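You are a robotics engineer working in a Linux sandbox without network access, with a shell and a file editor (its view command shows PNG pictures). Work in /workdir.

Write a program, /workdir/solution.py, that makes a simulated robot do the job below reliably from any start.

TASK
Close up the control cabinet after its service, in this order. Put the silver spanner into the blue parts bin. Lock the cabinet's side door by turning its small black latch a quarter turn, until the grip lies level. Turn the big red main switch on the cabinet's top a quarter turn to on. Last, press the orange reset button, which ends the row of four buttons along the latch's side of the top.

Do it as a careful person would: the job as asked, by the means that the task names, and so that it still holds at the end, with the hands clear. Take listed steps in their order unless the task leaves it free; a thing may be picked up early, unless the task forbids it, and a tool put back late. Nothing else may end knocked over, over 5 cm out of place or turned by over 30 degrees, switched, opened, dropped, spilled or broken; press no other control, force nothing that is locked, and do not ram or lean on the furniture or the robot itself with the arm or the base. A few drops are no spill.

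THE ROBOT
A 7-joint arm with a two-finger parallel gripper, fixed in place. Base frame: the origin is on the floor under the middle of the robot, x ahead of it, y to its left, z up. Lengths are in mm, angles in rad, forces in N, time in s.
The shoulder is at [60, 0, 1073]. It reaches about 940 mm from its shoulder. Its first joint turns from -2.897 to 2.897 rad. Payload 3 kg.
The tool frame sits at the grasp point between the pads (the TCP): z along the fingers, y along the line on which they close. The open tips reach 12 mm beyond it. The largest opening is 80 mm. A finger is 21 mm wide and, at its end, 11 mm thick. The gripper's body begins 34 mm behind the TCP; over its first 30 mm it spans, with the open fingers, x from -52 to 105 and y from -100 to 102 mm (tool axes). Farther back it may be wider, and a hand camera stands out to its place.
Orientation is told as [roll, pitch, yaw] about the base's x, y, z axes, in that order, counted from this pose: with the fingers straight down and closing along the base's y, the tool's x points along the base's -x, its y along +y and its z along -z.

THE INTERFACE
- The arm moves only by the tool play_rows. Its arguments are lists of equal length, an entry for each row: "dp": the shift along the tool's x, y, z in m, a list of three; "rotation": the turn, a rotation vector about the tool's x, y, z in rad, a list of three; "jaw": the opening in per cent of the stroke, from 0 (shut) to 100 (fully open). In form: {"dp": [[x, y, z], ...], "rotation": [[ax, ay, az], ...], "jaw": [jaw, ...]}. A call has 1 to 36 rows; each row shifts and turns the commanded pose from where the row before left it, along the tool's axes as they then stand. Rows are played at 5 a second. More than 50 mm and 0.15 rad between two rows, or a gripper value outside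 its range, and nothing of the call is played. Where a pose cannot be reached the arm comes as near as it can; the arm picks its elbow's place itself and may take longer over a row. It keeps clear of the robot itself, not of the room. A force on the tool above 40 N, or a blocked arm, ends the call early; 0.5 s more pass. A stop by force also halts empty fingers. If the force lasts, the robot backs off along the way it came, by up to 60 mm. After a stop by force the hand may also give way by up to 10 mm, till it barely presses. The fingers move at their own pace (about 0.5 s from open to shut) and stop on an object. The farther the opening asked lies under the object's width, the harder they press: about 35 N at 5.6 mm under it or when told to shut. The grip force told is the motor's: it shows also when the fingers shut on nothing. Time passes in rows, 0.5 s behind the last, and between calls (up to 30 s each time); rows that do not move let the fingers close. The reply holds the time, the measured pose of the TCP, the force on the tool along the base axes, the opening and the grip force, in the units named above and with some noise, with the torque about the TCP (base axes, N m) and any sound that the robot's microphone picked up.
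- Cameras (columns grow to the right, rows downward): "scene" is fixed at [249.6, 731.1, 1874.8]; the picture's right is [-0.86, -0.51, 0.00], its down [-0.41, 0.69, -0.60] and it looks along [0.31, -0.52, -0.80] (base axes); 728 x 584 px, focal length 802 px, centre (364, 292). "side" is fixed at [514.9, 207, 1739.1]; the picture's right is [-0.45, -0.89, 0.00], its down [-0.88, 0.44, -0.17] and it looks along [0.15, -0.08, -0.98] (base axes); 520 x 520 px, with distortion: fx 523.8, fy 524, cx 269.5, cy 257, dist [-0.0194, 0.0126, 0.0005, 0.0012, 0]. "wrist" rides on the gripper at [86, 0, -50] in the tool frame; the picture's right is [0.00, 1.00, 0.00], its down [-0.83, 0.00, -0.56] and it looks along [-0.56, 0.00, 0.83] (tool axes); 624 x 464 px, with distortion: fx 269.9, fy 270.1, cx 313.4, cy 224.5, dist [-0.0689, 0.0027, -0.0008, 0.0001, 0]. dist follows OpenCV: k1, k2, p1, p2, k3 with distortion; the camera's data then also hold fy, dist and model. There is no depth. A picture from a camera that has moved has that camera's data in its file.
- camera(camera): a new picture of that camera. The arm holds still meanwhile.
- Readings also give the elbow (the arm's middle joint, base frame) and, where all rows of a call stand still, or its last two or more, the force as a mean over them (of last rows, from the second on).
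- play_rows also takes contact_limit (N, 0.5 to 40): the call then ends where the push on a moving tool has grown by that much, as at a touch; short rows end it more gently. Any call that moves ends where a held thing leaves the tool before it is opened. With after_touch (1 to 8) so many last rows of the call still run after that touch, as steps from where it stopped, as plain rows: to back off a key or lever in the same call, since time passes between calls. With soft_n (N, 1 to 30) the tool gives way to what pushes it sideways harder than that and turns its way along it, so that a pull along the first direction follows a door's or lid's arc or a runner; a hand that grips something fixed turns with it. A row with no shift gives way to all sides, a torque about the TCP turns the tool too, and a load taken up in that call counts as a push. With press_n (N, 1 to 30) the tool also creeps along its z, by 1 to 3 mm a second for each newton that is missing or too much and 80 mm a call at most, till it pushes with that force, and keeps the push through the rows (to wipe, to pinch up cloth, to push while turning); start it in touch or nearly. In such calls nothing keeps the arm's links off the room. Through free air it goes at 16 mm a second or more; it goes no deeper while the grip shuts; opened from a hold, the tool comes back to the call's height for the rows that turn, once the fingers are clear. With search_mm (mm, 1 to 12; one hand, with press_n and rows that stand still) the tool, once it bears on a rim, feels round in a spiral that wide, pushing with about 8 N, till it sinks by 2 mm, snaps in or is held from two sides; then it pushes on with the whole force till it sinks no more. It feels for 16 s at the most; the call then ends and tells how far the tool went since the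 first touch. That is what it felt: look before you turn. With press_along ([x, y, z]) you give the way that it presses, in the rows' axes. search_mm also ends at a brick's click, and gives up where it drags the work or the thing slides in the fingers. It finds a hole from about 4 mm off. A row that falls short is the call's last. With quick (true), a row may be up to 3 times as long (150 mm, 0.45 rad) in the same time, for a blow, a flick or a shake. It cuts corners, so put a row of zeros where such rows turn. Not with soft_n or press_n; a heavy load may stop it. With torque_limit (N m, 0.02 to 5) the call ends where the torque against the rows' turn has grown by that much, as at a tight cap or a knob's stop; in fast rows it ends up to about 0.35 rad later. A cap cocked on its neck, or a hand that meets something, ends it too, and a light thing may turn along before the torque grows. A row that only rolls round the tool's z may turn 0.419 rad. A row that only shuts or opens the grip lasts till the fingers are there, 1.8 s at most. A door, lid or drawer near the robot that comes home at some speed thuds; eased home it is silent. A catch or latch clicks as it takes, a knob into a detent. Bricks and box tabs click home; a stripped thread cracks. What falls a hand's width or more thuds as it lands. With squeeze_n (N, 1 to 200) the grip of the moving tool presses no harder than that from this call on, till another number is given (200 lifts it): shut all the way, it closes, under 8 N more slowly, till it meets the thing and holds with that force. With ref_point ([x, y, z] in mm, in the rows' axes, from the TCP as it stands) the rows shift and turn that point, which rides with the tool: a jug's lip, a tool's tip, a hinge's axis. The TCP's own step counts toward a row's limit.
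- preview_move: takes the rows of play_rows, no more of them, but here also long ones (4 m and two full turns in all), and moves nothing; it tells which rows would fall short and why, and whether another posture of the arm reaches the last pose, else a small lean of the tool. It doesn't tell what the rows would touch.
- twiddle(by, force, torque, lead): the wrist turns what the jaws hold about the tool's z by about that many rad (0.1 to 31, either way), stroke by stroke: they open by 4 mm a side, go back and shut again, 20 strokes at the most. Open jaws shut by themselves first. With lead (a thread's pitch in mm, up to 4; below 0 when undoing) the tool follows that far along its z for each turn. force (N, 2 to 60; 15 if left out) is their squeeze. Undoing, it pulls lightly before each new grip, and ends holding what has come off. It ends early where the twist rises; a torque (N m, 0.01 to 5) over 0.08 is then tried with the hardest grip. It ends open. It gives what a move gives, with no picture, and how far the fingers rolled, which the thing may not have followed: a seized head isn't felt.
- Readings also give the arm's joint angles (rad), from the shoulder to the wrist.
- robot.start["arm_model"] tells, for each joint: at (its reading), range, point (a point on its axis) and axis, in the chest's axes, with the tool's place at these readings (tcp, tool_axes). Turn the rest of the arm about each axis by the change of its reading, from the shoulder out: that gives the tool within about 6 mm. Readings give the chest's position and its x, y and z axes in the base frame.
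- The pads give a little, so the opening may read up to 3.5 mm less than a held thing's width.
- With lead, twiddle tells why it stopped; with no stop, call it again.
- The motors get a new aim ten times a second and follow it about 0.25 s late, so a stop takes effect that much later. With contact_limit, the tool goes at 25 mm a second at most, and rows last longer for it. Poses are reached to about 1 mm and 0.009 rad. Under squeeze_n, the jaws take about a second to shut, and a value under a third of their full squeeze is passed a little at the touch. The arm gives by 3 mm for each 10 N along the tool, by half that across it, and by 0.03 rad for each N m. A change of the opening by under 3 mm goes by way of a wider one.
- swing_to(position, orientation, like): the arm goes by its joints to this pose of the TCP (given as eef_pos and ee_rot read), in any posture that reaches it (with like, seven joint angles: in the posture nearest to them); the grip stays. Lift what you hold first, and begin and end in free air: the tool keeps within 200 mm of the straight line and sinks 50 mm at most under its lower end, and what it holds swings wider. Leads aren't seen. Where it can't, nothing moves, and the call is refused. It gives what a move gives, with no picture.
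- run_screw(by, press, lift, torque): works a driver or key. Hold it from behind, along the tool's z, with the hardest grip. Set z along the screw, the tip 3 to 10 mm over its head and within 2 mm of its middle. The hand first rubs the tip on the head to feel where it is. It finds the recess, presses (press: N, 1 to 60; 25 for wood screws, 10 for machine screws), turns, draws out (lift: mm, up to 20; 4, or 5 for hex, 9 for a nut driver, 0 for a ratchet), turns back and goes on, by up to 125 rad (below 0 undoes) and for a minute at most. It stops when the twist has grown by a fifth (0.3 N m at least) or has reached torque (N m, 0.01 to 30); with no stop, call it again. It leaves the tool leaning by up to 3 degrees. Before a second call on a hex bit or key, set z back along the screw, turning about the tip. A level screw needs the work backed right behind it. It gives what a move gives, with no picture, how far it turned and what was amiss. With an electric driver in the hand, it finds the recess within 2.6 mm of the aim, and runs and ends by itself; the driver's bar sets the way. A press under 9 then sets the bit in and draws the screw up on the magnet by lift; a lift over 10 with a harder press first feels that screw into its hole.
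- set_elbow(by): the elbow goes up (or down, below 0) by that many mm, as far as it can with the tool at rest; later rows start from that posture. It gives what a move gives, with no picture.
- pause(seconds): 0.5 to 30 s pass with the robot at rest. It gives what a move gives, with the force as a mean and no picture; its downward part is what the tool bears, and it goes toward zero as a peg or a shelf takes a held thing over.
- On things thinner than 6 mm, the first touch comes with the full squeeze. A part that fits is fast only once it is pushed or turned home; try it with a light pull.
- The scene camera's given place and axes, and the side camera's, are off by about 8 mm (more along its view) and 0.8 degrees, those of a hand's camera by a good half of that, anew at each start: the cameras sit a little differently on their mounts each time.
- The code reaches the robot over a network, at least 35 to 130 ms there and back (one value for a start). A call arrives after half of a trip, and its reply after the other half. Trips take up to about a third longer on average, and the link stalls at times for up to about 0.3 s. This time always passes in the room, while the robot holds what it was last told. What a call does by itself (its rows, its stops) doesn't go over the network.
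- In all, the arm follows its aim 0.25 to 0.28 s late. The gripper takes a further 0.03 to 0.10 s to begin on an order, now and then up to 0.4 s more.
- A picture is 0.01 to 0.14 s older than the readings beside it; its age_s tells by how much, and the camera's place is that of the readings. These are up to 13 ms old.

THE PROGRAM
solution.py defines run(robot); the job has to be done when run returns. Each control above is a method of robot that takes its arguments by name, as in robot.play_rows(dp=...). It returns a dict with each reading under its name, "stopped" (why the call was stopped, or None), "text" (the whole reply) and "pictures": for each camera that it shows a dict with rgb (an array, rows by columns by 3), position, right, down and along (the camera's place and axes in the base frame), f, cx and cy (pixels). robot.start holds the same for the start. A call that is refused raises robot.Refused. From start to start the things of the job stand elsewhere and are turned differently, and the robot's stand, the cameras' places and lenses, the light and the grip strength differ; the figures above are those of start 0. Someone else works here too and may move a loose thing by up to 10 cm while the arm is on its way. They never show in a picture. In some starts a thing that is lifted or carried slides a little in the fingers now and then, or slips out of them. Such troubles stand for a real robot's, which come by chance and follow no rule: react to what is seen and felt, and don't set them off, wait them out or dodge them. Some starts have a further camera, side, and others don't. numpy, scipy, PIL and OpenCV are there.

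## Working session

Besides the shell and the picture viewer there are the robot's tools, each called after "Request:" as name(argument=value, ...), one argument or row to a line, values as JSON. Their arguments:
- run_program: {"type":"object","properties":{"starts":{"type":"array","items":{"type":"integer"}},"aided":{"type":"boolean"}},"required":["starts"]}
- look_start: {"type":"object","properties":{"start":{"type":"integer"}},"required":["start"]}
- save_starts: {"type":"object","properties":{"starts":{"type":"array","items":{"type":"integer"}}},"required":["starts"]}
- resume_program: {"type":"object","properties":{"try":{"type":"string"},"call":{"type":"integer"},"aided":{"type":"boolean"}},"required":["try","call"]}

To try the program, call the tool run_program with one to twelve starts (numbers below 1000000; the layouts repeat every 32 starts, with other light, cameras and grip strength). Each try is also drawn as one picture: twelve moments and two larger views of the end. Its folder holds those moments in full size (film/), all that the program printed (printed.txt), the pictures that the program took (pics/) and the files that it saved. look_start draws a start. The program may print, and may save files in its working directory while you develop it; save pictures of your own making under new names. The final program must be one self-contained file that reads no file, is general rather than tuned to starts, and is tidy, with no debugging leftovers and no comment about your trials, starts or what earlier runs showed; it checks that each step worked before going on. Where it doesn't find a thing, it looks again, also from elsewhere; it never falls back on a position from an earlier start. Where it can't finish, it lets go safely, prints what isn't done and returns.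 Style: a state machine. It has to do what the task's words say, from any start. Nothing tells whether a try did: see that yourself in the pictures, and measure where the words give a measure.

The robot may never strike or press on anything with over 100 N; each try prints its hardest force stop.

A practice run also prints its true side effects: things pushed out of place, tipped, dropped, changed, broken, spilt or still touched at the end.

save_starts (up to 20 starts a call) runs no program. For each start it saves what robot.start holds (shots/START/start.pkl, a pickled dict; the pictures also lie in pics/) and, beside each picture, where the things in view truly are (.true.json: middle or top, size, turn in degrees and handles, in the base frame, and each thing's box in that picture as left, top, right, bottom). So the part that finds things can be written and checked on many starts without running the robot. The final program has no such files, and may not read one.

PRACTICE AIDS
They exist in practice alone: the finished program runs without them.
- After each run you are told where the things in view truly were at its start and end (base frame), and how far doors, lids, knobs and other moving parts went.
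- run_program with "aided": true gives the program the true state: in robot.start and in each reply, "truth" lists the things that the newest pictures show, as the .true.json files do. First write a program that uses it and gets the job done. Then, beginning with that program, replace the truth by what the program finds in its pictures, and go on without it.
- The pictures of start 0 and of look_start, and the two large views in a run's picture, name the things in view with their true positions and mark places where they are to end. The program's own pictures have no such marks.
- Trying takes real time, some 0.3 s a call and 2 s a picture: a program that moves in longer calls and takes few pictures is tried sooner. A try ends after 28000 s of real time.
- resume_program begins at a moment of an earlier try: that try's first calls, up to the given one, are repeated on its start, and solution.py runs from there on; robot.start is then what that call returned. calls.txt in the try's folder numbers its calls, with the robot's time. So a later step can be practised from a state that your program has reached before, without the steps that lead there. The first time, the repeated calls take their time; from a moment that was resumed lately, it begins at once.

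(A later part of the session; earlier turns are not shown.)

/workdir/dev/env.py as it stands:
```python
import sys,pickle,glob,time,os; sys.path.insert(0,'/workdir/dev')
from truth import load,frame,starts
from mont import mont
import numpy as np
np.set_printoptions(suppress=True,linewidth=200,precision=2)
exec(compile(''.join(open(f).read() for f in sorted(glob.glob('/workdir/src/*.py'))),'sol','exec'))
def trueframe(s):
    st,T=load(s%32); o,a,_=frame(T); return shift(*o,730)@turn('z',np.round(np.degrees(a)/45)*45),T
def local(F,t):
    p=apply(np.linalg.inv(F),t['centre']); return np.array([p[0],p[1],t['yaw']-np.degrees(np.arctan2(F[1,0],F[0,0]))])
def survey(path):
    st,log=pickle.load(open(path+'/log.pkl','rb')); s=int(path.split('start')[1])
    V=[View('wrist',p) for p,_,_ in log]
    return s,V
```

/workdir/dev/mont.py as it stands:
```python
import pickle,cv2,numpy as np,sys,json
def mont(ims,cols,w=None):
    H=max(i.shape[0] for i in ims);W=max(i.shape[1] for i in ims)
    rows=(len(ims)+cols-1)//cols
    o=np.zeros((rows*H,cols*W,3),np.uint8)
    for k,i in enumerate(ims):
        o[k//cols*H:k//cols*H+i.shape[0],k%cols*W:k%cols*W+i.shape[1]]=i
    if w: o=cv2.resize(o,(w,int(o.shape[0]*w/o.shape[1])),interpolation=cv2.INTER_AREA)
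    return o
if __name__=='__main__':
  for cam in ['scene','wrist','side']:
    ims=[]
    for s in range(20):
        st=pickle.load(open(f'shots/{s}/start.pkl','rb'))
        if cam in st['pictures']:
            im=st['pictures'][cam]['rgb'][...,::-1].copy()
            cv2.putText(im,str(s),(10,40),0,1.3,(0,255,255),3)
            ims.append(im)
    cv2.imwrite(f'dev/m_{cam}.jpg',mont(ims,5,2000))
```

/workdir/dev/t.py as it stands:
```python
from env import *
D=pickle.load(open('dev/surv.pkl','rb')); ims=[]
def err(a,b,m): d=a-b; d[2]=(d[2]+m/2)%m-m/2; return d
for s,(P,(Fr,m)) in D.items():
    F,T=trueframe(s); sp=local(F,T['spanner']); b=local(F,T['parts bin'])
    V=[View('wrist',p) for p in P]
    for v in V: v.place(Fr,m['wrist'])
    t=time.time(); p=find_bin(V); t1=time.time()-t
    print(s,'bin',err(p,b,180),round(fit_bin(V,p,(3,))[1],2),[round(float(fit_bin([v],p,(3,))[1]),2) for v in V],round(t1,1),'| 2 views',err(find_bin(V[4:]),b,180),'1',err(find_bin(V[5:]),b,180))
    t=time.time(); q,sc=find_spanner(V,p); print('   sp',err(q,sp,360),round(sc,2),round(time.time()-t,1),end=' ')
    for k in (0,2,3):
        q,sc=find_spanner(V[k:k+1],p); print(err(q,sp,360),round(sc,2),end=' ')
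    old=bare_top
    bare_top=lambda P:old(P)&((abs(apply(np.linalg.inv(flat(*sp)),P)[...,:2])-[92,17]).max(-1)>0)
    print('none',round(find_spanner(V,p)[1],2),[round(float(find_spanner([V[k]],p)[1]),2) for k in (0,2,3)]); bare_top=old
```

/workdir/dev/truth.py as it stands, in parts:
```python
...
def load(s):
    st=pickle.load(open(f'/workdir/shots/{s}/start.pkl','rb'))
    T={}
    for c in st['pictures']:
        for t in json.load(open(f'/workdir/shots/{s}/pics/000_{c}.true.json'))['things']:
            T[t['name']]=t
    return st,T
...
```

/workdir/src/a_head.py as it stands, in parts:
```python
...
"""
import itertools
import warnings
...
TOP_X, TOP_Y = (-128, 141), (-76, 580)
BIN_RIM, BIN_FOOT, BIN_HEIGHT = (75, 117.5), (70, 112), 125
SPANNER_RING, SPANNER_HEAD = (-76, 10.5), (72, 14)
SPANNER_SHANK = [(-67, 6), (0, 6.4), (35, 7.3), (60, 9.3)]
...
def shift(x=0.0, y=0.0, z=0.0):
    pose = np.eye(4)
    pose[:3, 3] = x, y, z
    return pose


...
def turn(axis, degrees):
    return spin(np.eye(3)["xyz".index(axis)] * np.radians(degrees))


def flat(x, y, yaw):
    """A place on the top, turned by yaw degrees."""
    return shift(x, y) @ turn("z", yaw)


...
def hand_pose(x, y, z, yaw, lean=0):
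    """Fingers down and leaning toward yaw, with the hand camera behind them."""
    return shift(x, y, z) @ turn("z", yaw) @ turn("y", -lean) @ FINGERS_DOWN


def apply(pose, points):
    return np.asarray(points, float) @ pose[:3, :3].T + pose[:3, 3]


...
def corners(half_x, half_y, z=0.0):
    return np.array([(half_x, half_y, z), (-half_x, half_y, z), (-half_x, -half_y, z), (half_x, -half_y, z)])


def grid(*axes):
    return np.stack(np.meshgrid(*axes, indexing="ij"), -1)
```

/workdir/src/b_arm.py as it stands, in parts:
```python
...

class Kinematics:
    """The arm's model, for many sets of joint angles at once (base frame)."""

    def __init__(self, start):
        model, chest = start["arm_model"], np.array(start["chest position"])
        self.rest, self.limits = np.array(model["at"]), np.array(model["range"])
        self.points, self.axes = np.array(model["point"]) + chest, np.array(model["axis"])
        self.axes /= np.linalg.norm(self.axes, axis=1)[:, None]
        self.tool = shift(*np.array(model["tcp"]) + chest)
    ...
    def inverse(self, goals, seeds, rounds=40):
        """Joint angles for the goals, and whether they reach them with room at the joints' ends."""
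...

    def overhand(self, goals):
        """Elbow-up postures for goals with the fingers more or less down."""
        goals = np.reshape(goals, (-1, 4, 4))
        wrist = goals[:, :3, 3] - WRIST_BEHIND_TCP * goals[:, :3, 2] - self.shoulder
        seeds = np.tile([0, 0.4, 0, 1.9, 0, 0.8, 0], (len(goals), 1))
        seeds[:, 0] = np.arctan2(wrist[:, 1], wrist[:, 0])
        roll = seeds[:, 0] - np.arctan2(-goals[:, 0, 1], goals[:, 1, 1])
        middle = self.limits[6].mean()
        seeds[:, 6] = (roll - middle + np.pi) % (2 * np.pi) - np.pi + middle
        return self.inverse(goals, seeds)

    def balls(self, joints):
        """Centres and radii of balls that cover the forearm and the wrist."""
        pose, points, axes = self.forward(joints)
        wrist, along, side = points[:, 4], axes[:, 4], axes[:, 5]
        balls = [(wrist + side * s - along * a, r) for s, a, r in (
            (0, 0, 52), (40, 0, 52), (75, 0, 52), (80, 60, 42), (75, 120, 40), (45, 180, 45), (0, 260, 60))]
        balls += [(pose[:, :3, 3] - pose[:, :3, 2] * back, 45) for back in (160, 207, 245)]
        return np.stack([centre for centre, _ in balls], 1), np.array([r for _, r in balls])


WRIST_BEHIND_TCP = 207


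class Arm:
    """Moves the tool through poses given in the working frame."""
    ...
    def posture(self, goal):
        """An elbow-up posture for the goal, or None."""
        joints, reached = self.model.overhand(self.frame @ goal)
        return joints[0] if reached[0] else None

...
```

```bash
cd /workdir; sed -i 's/^from env import \*/from env import *\nimport env/; s/^    bare_top=lambda/    env.bare_top=lambda/; s/; bare_top=old/; env.bare_top=old/' dev/t.py; python dev/t.py | grep -o 'none.*'
cat > src/e_plan.py <<'E'
# ---------------------------------------------------------------- planning the moves on the top

def box_points(xs, ys, zs, spacing=11):
    """Points on the surface of a box, given its range along each axis."""
    axes = [np.linspace(a, b, int(np.ceil(abs(b - a) / spacing)) + 1) for a, b in (xs, ys, zs)]
    points = grid(*axes).reshape(-1, 3)
    return points[((points == points.min(0)) | (points == points.max(0))).any(1)]


def finger_points(opening):
    inner = opening / 2
    finger = np.concatenate([box_points((-10.5, 10.5), (inner, inner + 11), (-8, 12), 7),
                             box_points((-10.5, 10.5), (inner + 8, inner + 26), (-34, -20))])
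    return np.concatenate([finger, finger * [1, -1, 1]])


HAND_POINTS = np.concatenate([
    box_points((-22, 22), (-102, 102), (-70, -34)), box_points((-32, 32), (-102, 102), (-105, -70), 14),
    box_points((-52, -30), (-18, 18), (-80, -42)), box_points((70, 112), (-17, 17), (-80, -42)),
    box_points((30, 70), (-10, 10), (-100, -62)), box_points((-45, 45), (-45, 45), (-160, -100), 15),
    box_points((-32, 32), (-90, 90), (-150, -105), 16)])
SPANNER_POINTS = np.concatenate([box_points((-87, 60), (-10, 10), (0, 7)), box_points((60, 87), (-15, 15), (0, 7))])
FIXTURES = [  # centre x, y, half sizes and height
    (0, 0, 33, 33, 12), (0, 0, 25, 25, 52), (-95, 36, 15, 87, 13), (95, 36, 15, 87, 13),
    (-95, -36, 16, 16, 18), (95, -36, 16, 16, 18), (120, 520, 45, 45, 95), (0, 680, 200, 100, 900)]


class Relief:
    """Heights of everything on the top, grown by a margin. Straight above it the way is free."""

    CELL, ORIGIN, SHAPE = 2, np.array([-500, -350]), (500, 600)

    def __init__(self, bin_place, margin):
        self.heights = np.zeros(self.SHAPE, np.float32)
        blocks = [(shift(x, y), *sizes) for x, y, *sizes in FIXTURES]
        pose, (half_x, half_y) = flat(*bin_place), BIN_RIM
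        for side in (-1, 1):
            blocks += [(pose @ shift(x=side * (half_x - 4)), 4, half_y, BIN_HEIGHT),
                       (pose @ shift(y=side * (half_y - 5)), half_x, 5, BIN_HEIGHT)]
        blocks.append((pose, *BIN_FOOT, 0))
        for pose, half_x, half_y, height in sorted(blocks, key=lambda block: block[3]):
            cells = (apply(pose, corners(half_x + margin, half_y + margin))[:, :2] - self.ORIGIN) / self.CELL
            cv2.fillConvexPoly(self.heights, np.round(cells[:, ::-1] * 16).astype(np.int32), height + margin, shift=4)

    def under(self, points):
        cells = np.clip(np.round((points[..., :2] - self.ORIGIN) / self.CELL).astype(int), 0, np.array(self.SHAPE) - 1)
        return self.heights[cells[..., 0], cells[..., 1]]

    def room(self, poses, points):
        """For each pose, how far the points could sink before they meet something."""
        poses, result = np.reshape(poses, (-1, 4, 4)), []
        for i in range(0, len(poses), 500):
            placed = points @ poses[i:i + 500, :3, :3].transpose(0, 2, 1) + poses[i:i + 500, None, :3, 3]
            result.append((placed[..., 2] - self.under(placed)).min(1))
        return np.concatenate(result or [[]])


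def tip_height(lean):
    """The TCP's height over a surface that the leaning finger tips just touch."""
    return 12 * np.cos(np.radians(lean)) + 10.5 * abs(np.sin(np.radians(lean)))


SAFE_HEIGHT = 215
GRASP_OPENING = 30


class Planner:
    """Chooses how to get the spanner into the bin. The hand comes and goes straight from above."""

    def __init__(self, arm, bin_place):
        self.arm, self.bin_place = arm, bin_place
        self.reliefs = {}

    def relief(self, margin):
        if margin not in self.reliefs:
            self.reliefs[margin] = Relief(self.bin_place, margin)
        return self.reliefs[margin]

    def reachable(self, poses, margin):
        """Which poses the arm can take, and come down to, with its wrist clear of the things."""
        if not len(poses):
            return np.zeros(0, bool)
        model, frame = self.arm.model, self.arm.frame
        joints, reached = model.overhand(frame @ poses)
        reached &= model.inverse(frame @ raised(poses), joints, 15)[1]
        centres, radii = model.balls(joints)
        underside = np.array([(0, 0, -1)] + [(r * np.cos(a), r * np.sin(a), -np.sqrt(1 - r * r))
                                             for r in (0.5, 0.8, 1) for a in np.radians(range(0, 360, 20))])
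        points = apply(np.linalg.inv(frame), centres)[:, :, None] + radii[:, None, None] * underside
        return reached & (points[..., 2] > self.relief(margin).under(points)).all((1, 2))

    def free(self, poses, opening, margin):
        """Which poses keep the hand off everything but the top under the finger tips."""
        relief = self.relief(margin)
        free = relief.room(poses, finger_points(opening)) > -1
        free[free] = relief.room(poses[free], HAND_POINTS) > 5
        return free

    def grasps(self, spanner, margin):
        """Free and reachable grasps across the shank, the steadiest first."""
        options = sorted(itertools.product(range(-48, 49, 12), (0, 180), range(-40, 41, 10)),
                         key=lambda option: abs(option[0]) + 2 * abs(option[2]))
        poses = flat(*spanner) @ np.array([hand_pose(along, 0, tip_height(lean), yaw, lean) for along, yaw, lean in options])
        poses = poses[self.free(poses, GRASP_OPENING, margin)]
        return poses[self.reachable(poses, margin)]


def raised(poses, height=SAFE_HEIGHT):
    poses = np.array(poses)
    poses[..., 2, 3] = height
    return poses


E
cat > dev/t_plan.py <<'E'
from env import *
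class Rb: pass
def setup(s):
    st,_=load(s); F,T=trueframe(s); r=Rb(); r.start=st; arm=Arm(r); arm.frame=F
    return arm,local(F,T['spanner']),local(F,T['parts bin'])
if __name__=='__main__':
  for s in range(32):
    arm,sp,b=setup(s); P=Planner(arm,b); t=time.time(); out=[]
    for m in (12,8,5):
        g=P.grasps(sp,m); out.append(len(g))
    d=[]
    for yaw,lean,along,off in itertools.product(range(0,360,15),range(-40,51,10),range(-75,76,15),(-6,0,6)):
        H=hand_pose(0,0,0,yaw,lean); e=apply(H,[10.5*np.sign(lean)*0 if lean==0 else (10.5 if lean>0 else -10.5),0,12])
        d.append(flat(*sp)@shift(along,0,6)@shift(*-e)@H) if off==0 else None
    d=np.array(d); o2=[]
    for m in (8,5):
        f=d[P.free(d,0,m)]; o2.append(int(P.reachable(f,m).sum()))
    print(s,sp.round(),b.round(),'grasps',out,'drag',o2,round(time.time()-t,1))
E
python dev/t_plan.py
```

```text
none 0.4 [0.25, 0.34, 0.31]
none 0.32 [0.25, 0.4, 0.25]
none 0.28 [0.2, 0.35, 0.32]
none 0.37 [0.24, 0.33, 0.32]
none 0.33 [0.18, 0.38, 0.31]
none 0.25 [0.25, 0.31, 0.31]
none 0.45 [0.24, 0.33, 0.32]
none 0.33 [0.26, 0.35, 0.32]
0 [ 56. 221. 162.] [ 57. 356. -90.] grasps [0, 0, 0] drag [49, 59] 1.1
1 [ -61.  230. -179.] [  -6.  436. -177.] grasps [10, 11, 12] drag [433, 488] 1.7
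2 [-33. 203. 210.] [ -1. 391.  77.] grasps [56, 72, 75] drag [856, 901] 2.4
3 [ -17.  199. -142.] [-32. 402.  66.] grasps [38, 59, 68] drag [677, 721] 2.2
4 [ 48. 196.   0.] [  5. 371.   6.] grasps [0, 0, 0] drag [32, 49] 1.3
5 [-44. 196.   0.] [-33. 371. -54.] grasps [0, 0, 0] drag [133, 181] 1.3
6 [  3. 165.   0.] [ 40. 351.  38.] grasps [18, 27, 29] drag [359, 423] 1.7
7 [ 30. 221.  -9.] [-21. 374.  79.] grasps [0, 0, 0] drag [129, 174] 1.3
8 [ 26. 196.   0.] [ -23.  371. -126.] grasps [0, 0, 0] drag [57, 78] 1.1
9 [  3. 162.   0.] [ 30. 268. -89.] grasps [0, 0, 0] drag [0, 0] 0.7
10 [ -1. 180.  36.] [ 57. 356. -90.] grasps [23, 28, 37] drag [533, 640] 1.9
11 [ 35. 192.  -5.] [ 43. 388. -98.] grasps [100, 104, 104] drag [1033, 1101] 2.7
12 [  3. 153.   0.] [ 43. 327. 136.] grasps [0, 0, 0] drag [65, 103] 1.1
13 [ 21. 192. 197.] [-15. 405.  -1.] grasps [1, 4, 11] drag [498, 577] 1.8
14 [  4. 132.   0.] [ 61. 304. -12.] grasps [0, 0, 0] drag [28, 66] 1.2
15 [ 48. 185.  51.] [  3. 386. -90.] grasps [66, 69, 73] drag [716, 778] 2.4
16 [-45. 186.  83.] [ -7. 443.  10.] grasps [34, 44, 51] drag [824, 907] 2.3
17 [-31. 196.  -0.] [-17. 401.  19.] grasps [1, 3, 5] drag [351, 414] 1.5
18 [  3. 159.   0.] [ 26. 368.  50.] grasps [35, 42, 49] drag [754, 834] 2.1
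19 [  3. 136.   0.] [ 57. 302. 189.] grasps [0, 3, 9] drag [34, 58] 1.0
20 [  2. 139.   0.] [ 33. 337. 180.] grasps [0, 0, 0] drag [119, 180] 1.1
21 [-10. 173.  33.] [-52. 438.  12.] grasps [81, 88, 90] drag [1047, 1098] 2.9
22 [  3. 148.   0.] [-45. 388. -26.] grasps [6, 8, 11] drag [484, 584] 2.4
23 [-34. 177. 136.] [-16. 406. 182.] grasps [47, 59, 64] drag [616, 743] 2.8
24 [-66. 217.  17.] [  13.  380. -109.] grasps [34, 49, 52] drag [667, 724] 2.2
25 [ 34. 195.   0.] [ 33. 356. -90.] grasps [0, 0, 0] drag [224, 270] 1.4
26 [ 70. 211. 149.] [ 16. 369. -95.] grasps [2, 2, 2] drag [215, 253] 1.5
27 [  3. 181.  12.] [ -52.  381. -179.] grasps [0, 0, 0] drag [71, 83] 1.6
28 [  3. 146.   0.] [-15. 336. 172.] grasps [0, 0, 0] drag [37, 69] 1.2
29 [-21. 239.  -9.] [-28. 416.  15.] grasps [0, 0, 0] drag [13, 24] 1.1
30 [ 36. 196.   0.] [  25.  347. -113.] grasps [0, 0, 0] drag [84, 96] 1.2
31 [  30.  177. -176.] [ -21.  371. -129.] grasps [0, 0, 0] drag [107, 123] 1.6
```

```bash
cd /workdir; python - <<'E'
p='src/e_plan.py'; s=open(p).read()
i=s.index('SAFE_HEIGHT = 215')
s=s[:i]+'''def raised(poses, height=SAFE_HEIGHT):
    poses = np.array(poses)
    poses[..., 2, 3] = height
    return poses


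def offsets(step, longest):
    """Level shifts, the shortest first."""
    table = grid(*[np.arange(-longest, longest + 1, step)] * 2, [0]).reshape(-1, 3)
    length = np.linalg.norm(table, axis=1)
    return table[length.argsort()][np.sort(length) <= longest][1:]


def on_top(points, inset):
    return ((points[..., 0] > TOP_X[0] + inset) & (points[..., 0] < TOP_X[1] - inset)
            & (points[..., 1] > TOP_Y[0] + inset) & (points[..., 1] < TOP_Y[1] - inset))


GRASPS = np.array([hand_pose(along, 0, tip_height(lean), yaw, lean) for along, yaw, lean in sorted(
    itertools.product(range(-48, 49, 12), (0, 180), range(-40, 41, 10)), key=lambda g: abs(g[0]) + 2 * abs(g[2]))])
PRESSES = np.array([shift(along, 0, SPANNER_THICKNESS) @ hand_pose(0, 0, 0, yaw, lean) @ shift(-10.5 * np.sign(lean), 0, -12)
                    @ shift(21 * np.sign(lean), 0, 0) for along, yaw, lean in sorted(
    itertools.product(range(-56, 57, 14), range(0, 360, 15), range(-40, 41, 10)), key=lambda p: abs(p[0]) + 2 * abs(p[2]))])
RIM_GRIPS = np.array([hand_pose(side * (BIN_RIM[0] - 3), along, BIN_HEIGHT - depth, yaw, lean)
                      for lean in (0, 10, -10, 20, -20, 30, -30) for depth in (12, 4)
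                      for along in (0, 30, -30, 60, -60, 85, -85) for side in (-1, 1) for yaw in (90, 270)])

Plan = namedtuple("Plan", "action pose shift", defaults=[None])


class Planner:
    """Chooses how to get the spanner into the bin. The hand comes and goes straight from above."""

    def __init__(self, arm, bin_place, margin):
        self.arm, self.bin_place, self.margin = arm, bin_place, margin
        self.relief = Relief(bin_place, margin)

    def reachable(self, poses):
        """Which poses the arm can take, and come down to, with its wrist clear of the things."""
        if not len(poses):
            return np.zeros(0, bool)
        model, frame = self.arm.model, self.arm.frame
        joints, reached = model.overhand(frame @ poses)
        reached &= model.inverse(frame @ raised(poses), joints, 15)[1]
        centres, radii = model.balls(joints)
        underside = np.array([(r * np.cos(a), r * np.sin(a), -np.sqrt(1 - r * r))
                              for r in (0.3, 0.7, 1) for a in np.radians(range(0, 360, 24))])
        points = apply(np.linalg.inv(frame), centres)[:, :, None] + radii[:, None, None] * underside
        return reached & (points[..., 2] > self.relief.under(points)).all((1, 2))

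    def free(self, poses, opening):
        """Which poses keep the hand off everything but the top under the finger tips."""
        free = self.relief.room(poses, finger_points(opening)) > -1
        free[free] = self.relief.room(poses[free], HAND_POINTS) > 5
        return free

    def grasps(self, spanner):
        """Free and reachable grasps across the shank, the steadiest first."""
        poses = flat(*spanner) @ GRASPS
        poses = poses[self.free(poses, GRASP_OPENING)]
        return poses[self.reachable(poses)]

    def release(self, held):
        """The pose that brings the spanner, held so in the tool's frame, lowest into the bin; or None."""
        body, poses = apply(held, SPANNER_POINTS), []
        for yaw, skew, lean in itertools.product((90, 270), range(-24, 25, 8), range(-55, 56, 5)):
            pose = hand_pose(0, 0, 0, yaw + skew, lean)
            outline = apply(pose, body)[:, :2]
            middle, slack = (outline.max(0) + outline.min(0)) / 2, BIN_FOOT - np.ptp(outline, axis=0) / 2 - 22
            if slack.min() >= 0:
                poses += [shift(*np.minimum(slack, 30) * way - middle) @ pose
                          for way in itertools.product((-1, 0, 1), repeat=2)]
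        poses = flat(*self.bin_place) @ np.array(poses)
        poses[:, 2, 3] = -np.minimum(self.relief.room(poses, np.concatenate([HAND_POINTS, finger_points(GRASP_OPENING)])),
                                     (poses[:, 2, :3] @ body.T).min(1) - 18)
        centres = (poses @ held)[:, :3, 3]
        poses = poses[np.argsort(centres[:, 2] + 0.3 * np.linalg.norm(centres[:, :2] - self.bin_place[:2], axis=1))]
        for i in range(0, len(poses), 200):
            reached = self.reachable(poses[i:i + 200])
            if reached.any():
                return poses[i + reached.argmax()]
        return None

    def grasp(self, spanner, choice=1):
        """A grasp from which the spanner can be put into the bin, if there is enough choice."""
        poses = self.grasps(spanner)
        if len(poses) >= choice:
            for pose in poses[:4]:
                if self.release(np.linalg.inv(pose) @ flat(*spanner)) is not None:
                    return Plan(State.GRASP, pose)
        return None

    def drag(self, spanner):
        """The shortest slide of the spanner, under the shut finger tips, to where it can be grasped."""
        presses = flat(*spanner) @ PRESSES
        presses = presses[self.free(presses, 0)]
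        presses = presses[self.reachable(presses)][:80]
        tight, body = Relief(self.bin_place, 3), apply(flat(*spanner), SPANNER_POINTS)
        touching = tight.under(body) > 0
        for way in offsets(10, 130) if len(presses) else []:
            path = np.linspace(way / 8, way, 8)
            if not on_top(np.add(spanner, way), 40) or tight.under(body[~touching] + path[:, None]).any():
                continue
            if not self.free(shift(*way) @ flat(*spanner) @ GRASPS, GRASP_OPENING).sum() >= 4:
                continue
            poses = presses[on_top(presses[:, :3, 3] + way, 10)]
            for part in path:
                poses = poses[self.free(shift(*part) @ poses, 0)]
            poses = poses[self.reachable(shift(*way) @ poses)]
            if len(poses) and self.grasp(spanner + way, 4):
                return Plan(State.DRAG, poses[0], way)
        return None

    def rim_grip(self, way):
        """A grip on a long wall of the bin by which it can be slid that way."""
        poses = flat(*self.bin_place) @ RIM_GRIPS
        poses = poses[self.relief.room(poses, HAND_POINTS) > 0]
        poses = poses[self.reachable(poses)]
        poses = poses[Planner(self.arm, self.bin_place + way, self.margin).reachable(shift(*way) @ poses)]
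        return Plan(State.SLIDE_BIN, poses[0], way) if len(poses) else None

    def make_room(self, spanner):
        """The shortest slide of the bin that frees the spanner."""
        fixed = Relief(None, 10)
        foot = apply(flat(*self.bin_place), box_points(*[(-half, half) for half in BIN_RIM], (0, 0)))
        body = apply(np.linalg.inv(flat(*self.bin_place)) @ flat(*spanner), SPANNER_POINTS)
        for way in offsets(15, 135):
            path = np.linspace(way / 8, way, 8)[:, None]
            inside = (abs(body - apply(turn("z", -self.bin_place[2]), path))[..., :2] < BIN_FOOT).all(-1)
            if not on_top(self.bin_place + way, 55) or inside.any() or fixed.under(foot + path).any():
                continue
            if Planner(self.arm, self.bin_place + way, self.margin).grasp(spanner, 4) and (plan := self.rim_grip(way)):
                return plan
        return None


def plan_for(arm, bin_place, spanner):
    """The next step toward grasping the spanner: the least intrusive one with the widest margin."""
    for margin in (10, 5):
        planner = Planner(arm, bin_place, margin)
        if plan := planner.grasp(spanner) or planner.drag(spanner) or planner.make_room(spanner):
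            return plan
    return None


'''
s=s.replace('''def box_points(''','''SAFE_HEIGHT = 215
GRASP_OPENING = 30


def box_points(''',1)
a=s.index('        pose, (half_x, half_y) = flat(*bin_place)'); b=s.index('        for pose, half_x, half_y, height in sorted')
s=s[:a]+'''        for side in (-1, 1) if bin_place is not None else ():
            blocks += [(flat(*bin_place) @ shift(x=side * (BIN_RIM[0] - 4)), 4, BIN_RIM[1], BIN_HEIGHT),
                       (flat(*bin_place) @ shift(y=side * (BIN_RIM[1] - 5)), BIN_RIM[0], 5, BIN_HEIGHT)]
'''+s[b:]
s=s.replace('''@ shift(-10.5 * np.sign(lean), 0, -12)
                    @ shift(21 * np.sign(lean), 0, 0) for''','''@ shift(-10.5 * np.sign(lean), 0, -12)
                    for''')
open(p,'w').write(s)
p='src/a_head.py'; s=open(p).read()
s=s.replace("SPANNER_RING, SPANNER_HEAD = (-76, 10.5), (72, 14)","SPANNER_RING, SPANNER_HEAD, SPANNER_THICKNESS = (-76, 10.5), (72, 14), 6")
open(p,'w').write(s)
E
cat > src/f_job.py <<'E'
class State(Enum):
    GRASP=auto(); DRAG=auto(); SLIDE_BIN=auto()
E
cat > dev/t_plan.py <<'E'
from env import *
class Rb: pass
def setup(s):
    st,_=load(s); F,T=trueframe(s); r=Rb(); r.start=st; arm=Arm(r); arm.frame=F
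    return arm,local(F,T['spanner']),local(F,T['parts bin'])
def yl(p):
    yaw=np.degrees(np.arctan2(-p[0,1],p[1,1])); z=(turn('z',-yaw)@p)[:3,2]; return '%s y%.0f l%.0f'%(p[:3,3].round(),yaw,np.degrees(np.arctan2(z[0],-z[2])))
if __name__=='__main__':
  for s in map(int,sys.argv[1:]):
    arm,sp,b=setup(s); t=time.time(); out=[]
    for k in range(3):
        P=plan_for(arm,b,sp)
        if P is None: out.append('NONE'); break
        out.append('%s %s %s'%(P.action.name,yl(P.pose),'' if P.shift is None else P.shift[:2]))
        if P.action==State.GRASP:
            held=np.linalg.inv(P.pose)@flat(*sp); r=Planner(arm,b,10).release(held)
            c=(r@held); out.append('REL %s h%.0f low%.0f q7 %.1f>%.1f'%(yl(r),c[2,3],apply(c,SPANNER_POINTS)[:,2].min(),arm.posture(P.pose)[6],arm.posture(r)[6])); break
        if P.action==State.DRAG: sp=sp+P.shift
        else: b=b+P.shift
    print(s,' | '.join(out),round(time.time()-t,1),flush=True)
E
export OMP_NUM_THREADS=1; (python dev/t_plan.py $(seq 0 15) > /tmp/a.txt 2>&1 &  python dev/t_plan.py $(seq 16 31) > /tmp/b.txt 2>&1; wait); cat /tmp/a.txt /tmp/b.txt
```

```text
Still running in the background as job /tmp/bash_jobs.1000/aaf013f0604d (pid 2523).
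```

```bash
cat /tmp/a.txt /tmp/b.txt; ps aux | grep t_plan | head
```

```text
0 DRAG [ 69. 217.  18.] y87 l0 [  0 -40] | GRASP [102. 166.  14.] y162 l10  | REL [ 49. 355. 130.] y-156 l-40 h85 low18 q7 -2.0>-2.1 3.9
1 GRASP [-109.  229.   14.] y-179 l-10  | REL [  3. 433. 165.] y69 l35 h121 low60 q7 -2.3>-0.6 3.0
2 GRASP [-33. 203.  12.] y-150 l0  | REL [ -4. 389. 113.] y-169 l-25 h103 low66 q7 -2.8>-2.1 1.7
3 GRASP [-17. 199.  12.] y38 l0  | REL [-41. 401. 137.] y180 l-55 h130 low59 q7 -0.0>-1.6 3.4
4 DRAG [ 90. 204.  20.] y90 l10 [ 40 -50] | GRASP [136. 146.  12.] y-0 l0  | REL [-10. 326. 120.] y-108 l-20 h125 low95 q7 0.9>-3.3 8.1
5 DRAG [-30. 196.  18.] y120 l0 [ 10 -20] | GRASP [ 14. 176.  14.] y-0 l-10  | REL [-63. 325. 121.] y-120 l-25 h121 low98 q7 1.0>-2.8 6.8
6 GRASP [-45. 165.  12.] y-0 l0  | REL [ 59. 293. 134.] y104 l30 h147 low104 q7 1.1>-1.0 4.7
7 DRAG [ 30. 221.  18.] y81 l0 [  0 -50] | GRASP [ 30. 171.  12.] y-9 l0  | REL [-22. 374. 108.] y-167 l-15 h96 low74 q7 0.9>-2.3 5.7
8 DRAG [ 43. 201.  21.] y60 l20 [-10 -40] | GRASP [ -8. 156.  16.] y180 l-40  | REL [-33. 331. 203.] y-12 l55 h180 low93 q7 -1.8>1.6 32.7
9 SLIDE_BIN [  1. 195. 113.] y1 l0 [ 0 90] | GRASP [  3. 162.  12.] y-0 l0  | REL [ 28. 356. 111.] y-155 l-20 h99 low70 q7 0.7>-2.7 3.5
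10 GRASP [-20. 166.  12.] y36 l0  | REL [ 73. 360. 117.] y-156 l-30 h94 low51 q7 0.1>-2.5 2.0
11 GRASP [ 35. 192.  12.] y-5 l0  | REL [ 29. 387. 113.] y-164 l-25 h103 low66 q7 0.8>-2.4 2.0
12 DRAG [-39. 153.  18.] y45 l0 [-50  10] | GRASP [-95. 163.  15.] y-0 l20  | REL [ 13. 296. 103.] y46 l5 h76 low54 q7 1.4>0.2 2.4
13 GRASP [-25. 178.  16.] y-163 l-30  | REL [-25. 360. 103.] y-115 l-5 h69 low32 q7 -2.3>-3.4 1.0
14 DRAG [-47. 138.  20.] y45 l10 [-70  40] | GRASP [-78. 172.  14.] y0 l10  | REL [ 64. 305. 120.] y-110 l-35 h102 low40 q7 1.3>-3.4 3.2
15 GRASP [ 48. 185.  12.] y51 l0  | REL [  1. 383. 113.] y-156 l-25 h103 low66 q7 -0.2>-2.4 1.6
16 GRASP [-45. 186.  12.] y83 l0  | REL [ -4. 437. 134.] y-88 l-55 h127 low55 q7 -0.8>1.7 3.1
17 GRASP [-79. 196.  16.] y180 l-30  | REL [-16. 392. 134.] y85 l20 h87 low20 q7 -1.8>-0.8 1.9
18 GRASP [-21. 159.  12.] y-0 l0  | REL [ 48. 316. 194.] y116 l55 h207 low136 q7 1.1>-1.5 5.0
19 GRASP [-45. 136.  15.] y0 l20  | REL [ 56. 260. 101.] y91 l0 h71 low41 q7 1.4>-0.7 1.3
20 DRAG [-54. 148.  20.] y90 l10 [-30  30] | GRASP [-64. 169.  15.] y0 l20  | REL [ 19. 309. 101.] y66 l0 h75 low45 q7 1.2>-0.3 2.2
21 GRASP [-10. 173.  12.] y33 l0  | REL [-50. 418. 120.] y-70 l-35 h110 low60 q7 -0.0>1.7 2.2
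22 GRASP [ 15. 148.  12.] y-0 l0  | REL [-51. 375. 117.] y-124 l-30 h112 low69 q7 0.6>-3.3 2.2
23 GRASP [-34. 177.  12.] y136 l0  | REL [-18. 392. 113.] y-112 l-25 h103 low66 q7 -1.4>-3.3 1.9
agent     2551  0.0  0.0   4320  2672 ?        S    08:18   0:00 grep t_plan
```

```bash
kill -- -$(cat /tmp/bash_jobs.1000/aaf013f0604d/pid); cd /workdir; python - <<'E'
p='src/e_plan.py'; s=open(p).read()
a=s.index('    def reachable(self'); b=s.index('    def free(self')
s=s[:a]+'''    def reachable(self, poses):
        """Which poses the arm can take, and come down to, with its wrist clear of the things."""
        model, frame = self.arm.model, self.arm.frame
        good = model.within_reach(frame @ poses)
        if good.any():
            joints, reached = model.overhand(frame @ poses[good])
            reached &= model.inverse(frame @ raised(poses[good]), joints, 12)[1]
            reached &= (joints[:, 6] > model.limits[6, 0] + 0.45) & (joints[:, 6] < model.limits[6, 1] - 0.45)
            centres, radii = model.balls(joints)
            points = apply(np.linalg.inv(frame), centres)[:, :, None] + radii[:, None, None] * BALL_UNDERSIDE
            good[good] = reached & (points[..., 2] > self.relief.under(points)).all((1, 2))
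        return good

'''+s[b:]
a=s.index('    def release(self'); b=s.index('    def drag(self')
s=s[:a]+'''    @functools.cached_property
    def over_bin(self):
        """Poses within reach with the fingers in the bin's mouth, each as low as the hand allows."""
        poses = shift(z=BIN_HEIGHT) @ flat(*self.bin_place) @ BIN_MOUTH
        poses = poses[self.arm.model.within_reach(self.arm.frame @ poses)]
        poses[:, 2, 3] -= self.relief.room(poses, np.concatenate([HAND_POINTS, finger_points(GRASP_OPENING)]))
        return poses[poses[:, 2, 3] < SAFE_HEIGHT - 25]

    def release(self, held, start):
        """The pose that brings the spanner, held so in the tool's frame, gently into the bin, and its cost."""
        poses = self.over_bin.copy()
        local = np.linalg.inv(flat(*self.bin_place)) @ poses @ held
        body = corners(87, 15, 3) @ local[:, :3, :3].transpose(0, 2, 1) + local[:, None, :3, 3]
        lift = np.maximum(18 - body[..., 2].min(1), 0)
        poses[:, 2, 3] += lift
        slack = (BIN_FOOT - abs(body[..., :2])).min((1, 2))
        twist = abs(self.arm.model.roll(self.arm.frame @ poses) - self.arm.model.roll(self.arm.frame @ start[None]))
        cost = (local[:, 2, 3] + 0.5 * body[..., 2].min(1) + 1.5 * lift + 2 * np.maximum(30 - slack, 0)
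                + 8 * twist + 40 * (1 + poses[:, 2, 2]))
        order = [i for i in cost.argsort() if slack[i] > 12]
        for i in range(0, len(order), 60):
            reached = self.reachable(poses[order[i:i + 60]])
            if reached.any():
                best = order[i + reached.argmax()]
                return poses[best], cost[best]
        return None, np.inf

    def grasp(self, spanner, choice=1):
        """The best grasp from which the spanner can be put into the bin, if there are that many to choose from."""
        poses = self.grasps(spanner)
        if len(poses) < choice:
            return None
        poses = poses[:16]
        costs = [self.release(np.linalg.inv(pose) @ flat(*spanner), pose)[1] + 0.4 * np.hypot(*pose[:2, 3] - spanner[:2])
                 + 70 * np.hypot(*pose[:2, 2]) for pose in poses]
        return Plan(State.GRASP, poses[np.argmin(costs)]) if min(costs) < np.inf else None

'''+s[b:]
s=s.replace('''Plan = namedtuple''','''BIN_MOUTH = np.array([shift(x, y) @ turn("y", roll) @ hand_pose(0, 0, 0, yaw + skew, lean) for x, y, roll, yaw, skew, lean
                      in itertools.product((-32, -16, 0, 16, 32), range(-80, 81, 20), range(-36, 37, 18), (90, 270),
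                                           (-14, 0, 14), range(-40, 41, 10))])
BALL_UNDERSIDE = np.array([(r * np.cos(a), r * np.sin(a), -np.sqrt(1 - r * r))
                           for r in (0.3, 0.7, 1) for a in np.radians(range(0, 360, 24))])

Plan = namedtuple''')
s=s.replace('''        if plan := planner.grasp(spanner) or planner.drag(spanner) or planner.make_room(spanner):''','''        if not planner.reachable(planner.over_bin[::7]).any():
            continue
        if plan := planner.grasp(spanner) or planner.drag(spanner) or planner.make_room(spanner):''')
open(p,'w').write(s)
p='src/b_arm.py'; s=open(p).read()
a=s.index('    def overhand(self'); b=s.index('    def balls(self')
s=s[:a]+'''    def wrist(self, goals):
        return goals[:, :3, 3] - WRIST_BEHIND_TCP * goals[:, :3, 2] - self.shoulder

    def within_reach(self, goals):
        wrist = self.wrist(goals)
        along = (wrist * goals[:, :3, 2]).sum(1)
        across = np.linalg.norm(np.cross(wrist, goals[:, :3, 2]), axis=1)
        return np.hypot(along, across - WRIST_OFFSET) < STRETCH

    def roll(self, goals):
        """About where the last joint stands for goals with the fingers more or less down."""
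        wrist, middle = self.wrist(goals), self.limits[6].mean()
        return (np.arctan2(wrist[:, 1], wrist[:, 0]) - heading(goals) - middle + np.pi) % (2 * np.pi) - np.pi + middle

    def overhand(self, goals):
        """Elbow-up postures for such goals."""
        wrist = self.wrist(goals)
        seeds = np.tile([0, 0.5, 0, 1.7, 0, 0.8, 0], (len(goals), 1))
        seeds[:, 0], seeds[:, 6] = np.arctan2(wrist[:, 1], wrist[:, 0]), self.roll(goals)
        return self.inverse(goals, seeds, 25)

'''+s[b:]
s=s.replace('''WRIST_BEHIND_TCP = 207


''','')
s=s.replace('''class Kinematics:''','''WRIST_BEHIND_TCP, WRIST_OFFSET, STRETCH = 207, 88, 708


class Kinematics:''')
s=s.replace("self.model.overhand(self.frame @ goal)","self.model.overhand(self.frame @ goal[None])")
open(p,'w').write(s)
p='src/a_head.py'; s=open(p).read()
s=s.replace("import itertools","import functools\nimport itertools")
s=s.replace('''def apply(''','''def heading(poses):
    """The yaw (rad) that is left of a hand's pose when it is tipped back to fingers down."""
    return np.arctan2(-poses[..., 1, 0] - poses[..., 0, 1], poses[..., 1, 1] - poses[..., 0, 0])


def apply(''')
open(p,'w').write(s)
p='dev/t_plan.py'; s=open(p).read()
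s=s.replace(".release(held)",".release(held,P.pose)[0]").replace("yaw=np.degrees(np.arctan2(-p[0,1],p[1,1]))","yaw=np.degrees(heading(p))").replace("y%.0f l%.0f'%(p[:3,3].round(),yaw,np.degrees(np.arctan2(z[0],-z[2])))","y%.0f l%.0f r%.0f'%(p[:3,3].round(),yaw,np.degrees(np.arctan2(z[0],-z[2])),np.degrees(np.arcsin(z[1])))")
open(p,'w').write(s)
E
export OMP_NUM_THREADS=1; (timeout 400 python dev/t_plan.py $(seq 0 15) > /tmp/a.txt 2>&1 &  timeout 400 python dev/t_plan.py $(seq 16 31) > /tmp/b.txt 2>&1; wait); cat /tmp/a.txt /tmp/b.txt
```

```text
0 DRAG [ 69. 217.  18.] y87 l0 r0 [  0 -40] | GRASP [ 90. 170.  15.] y162 l20 r-0  | REL [ 37. 340. 130.] y-166 l-40 r0 h92 low16 q7 -2.1>-1.9 2.1
1 GRASP [-109.  229.   16.] y-179 l-30 r0  | REL [-22. 435. 139.] y96 l20 r-18 h95 low28 q7 -1.9>-0.9 1.1
2 GRASP [-33. 203.  12.] y-150 l0 r0  | REL [-20. 396. 123.] y-179 l-40 r0 h114 low58 q7 -2.8>-1.7 1.7
3 GRASP [-45. 177.  12.] y38 l0 r0  | REL [-20. 380. 138.] y165 l-34 r-17 h109 low59 q7 -0.0>-1.7 1.3
4 DRAG [ 90. 204.  20.] y90 l10 r0 [ 40 -50] | GRASP [136. 146.  12.] y180 l0 r0  | REL [ 11. 311. 117.] y96 l30 r-0 h130 low87 q7 -2.3>-0.8 3.3
5 DRAG [-30. 196.  18.] y120 l0 r0 [ 20 -20] | GRASP [ 12. 176.  14.] y180 l10 r0  | REL [-40. 346. 144.] y-136 l-44 r-17 h109 low38 q7 -2.1>-2.5 2.2
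6 GRASP [-45. 165.  15.] y-0 l20 r0  | REL [ 40. 325. 144.] y-60 l-44 r17 h97 low17 q7 1.5>1.6 1.1
7 DRAG [ 30. 221.  18.] y81 l0 r0 [  0 -50] | GRASP [ 53. 167.  12.] y171 l0 r0  | REL [ -1. 370. 117.] y-177 l-30 r-0 h94 low51 q7 -2.2>-1.9 5.7
8 DRAG [ 43. 201.  21.] y60 l20 r-0 [-20 -30] | GRASP [-42. 166.  16.] y180 l-30 r0  | REL [-49. 370. 146.] y133 l20 r-35 h107 low44 q7 -2.0>-1.7 2.0
9 SLIDE_BIN [  1. 195. 113.] y1 l0 r0 [ 0 90] | GRASP [ 27. 162.  12.] y180 l0 r0  | REL [ 50. 358. 117.] y-165 l-30 r-0 h94 low51 q7 -2.5>-2.4 4.4
10 GRASP [-40. 152.  12.] y36 l0 r0  | REL [ 77. 356. 123.] y-180 l-40 r0 h83 low27 q7 0.1>-1.9 1.5
11 GRASP [ 59. 190.  12.] y175 l0 r0  | REL [ 43. 388. 123.] y-174 l-40 r-0 h98 low43 q7 -2.4>-1.9 1.5
12 DRAG [-39. 153.  18.] y45 l0 r0 [-50  10] | GRASP [-95. 163.  16.] y180 l-40 r0  | REL [ 15. 298. 105.] y-134 l-10 r-0 h68 low24 q7 -1.2>-3.0 2.3
13 GRASP [-25. 178.  16.] y-163 l-30 r-0  | REL [-15. 405. 134.] y89 l20 r-0 h87 low20 q7 -2.3>-0.8 0.9
14 DRAG [-47. 138.  20.] y45 l10 r0 [-70  40] | GRASP [-90. 172.  16.] y-180 l-40 r0  | REL [ 52. 265. 121.] y78 l20 r0 h92 low16 q7 -1.2>-0.4 2.8
15 GRASP [ 18. 148.  12.] y51 l0 r0  | REL [ 23. 386. 123.] y-166 l-40 r0 h83 low27 q7 -0.2>-2.0 1.5
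16 GRASP [-44. 198.  14.] y83 l-10 r0  | REL [-23. 440. 148.] y89 l24 r-17 h131 low81 q7 -0.7>-0.7 1.4
17 GRASP [-79. 196.  16.] y180 l-30 r-0  | REL [-45. 434. 133.] y112 l20 r-18 h89 low21 q7 -1.8>-1.2 0.8
18 GRASP [-45. 159.  12.] y-0 l0 r0  | REL [-25. 369. 151.] y-44 l-40 r35 h118 low64 q7 1.1>1.5 1.0
19 GRASP [-45. 136.  15.] y-180 l-20 r0  | REL [ 51. 341. 129.] y99 l30 r-0 h83 low16 q7 -1.8>-1.0 1.1
20 DRAG [-54. 148.  20.] y90 l10 r0 [-30  30] | GRASP [-76. 169.  15.] y-180 l-20 r0  | REL [ 17. 377. 129.] y104 l30 r-0 h83 low16 q7 -2.0>-1.2 2.8
21 GRASP [-20. 166.  14.] y33 l10 r0  | REL [-63. 415. 123.] y-64 l-40 r0 h105 low38 q7 -0.0>1.6 1.6
22 GRASP [ 27. 148.  12.] y180 l0 r0  | REL [-59. 395. 126.] y-130 l-40 r0 h102 low46 q7 -2.5>-3.1 0.9
23 GRASP [-34. 177.  12.] y136 l0 r0  | REL [-32. 405. 139.] y95 l20 r-18 h128 low97 q7 -1.4>-0.5 1.8
24 GRASP [-112.  203.   12.] y17 l0 r0  | REL [-35. 363. 151.] y-23 l-40 r35 h118 low64 q7 0.9>1.0 0.8
25 DRAG [ 34. 195.  18.] y75 l0 r0 [  0 -30] | GRASP [ 58. 165.  12.] y-180 l0 r0  | REL [ 33. 356. 123.] y-166 l-40 r0 h98 low43 q7 -2.1>-1.8 3.8
26 GRASP [111. 187.  14.] y149 l10 r-0  | REL [ 34. 351. 138.] y-176 l-34 r-17 h96 low34 q7 -1.8>-1.8 0.6
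27 DRAG [-52. 169.  18.] y72 l0 r0 [ 10 -30] | GRASP [  1. 149.  16.] y-168 l-30 r-0  | REL [-51. 321. 123.] y77 l40 r0 h106 low25 q7 -2.5>-0.9 2.8
28 DRAG [-25. 146.  18.] y75 l0 r0 [-90  20] | GRASP [-135.  166.   16.] y-180 l-40 r0  | REL [-31. 338. 135.] y70 l14 r-17 h88 low16 q7 -2.1>-0.5 2.8
29 DRAG [ -8. 243.  21.] y96 l20 r-0 [-50 -20] | GRASP [-118.  227.   16.] y171 l-40 r-0  | REL [-28. 354. 151.] y112 l40 r-18 h104 low18 q7 -1.4>-1.5 2.4
30 DRAG [ 22. 196.  18.] y60 l0 r0 [-10 -30] | GRASP [-22. 166.  15.] y-0 l20 r0  | REL [  0. 340. 138.] y-32 l-34 r17 h92 low20 q7 1.0>1.0 2.5
31 DRAG [-26. 173.  18.] y34 l0 r0 [-20 -10] | GRASP [-38. 164.  15.] y4 l20 r0  | REL [-41. 346. 147.] y150 l-34 r-17 h102 low31 q7 0.6>-1.5 1.7
```

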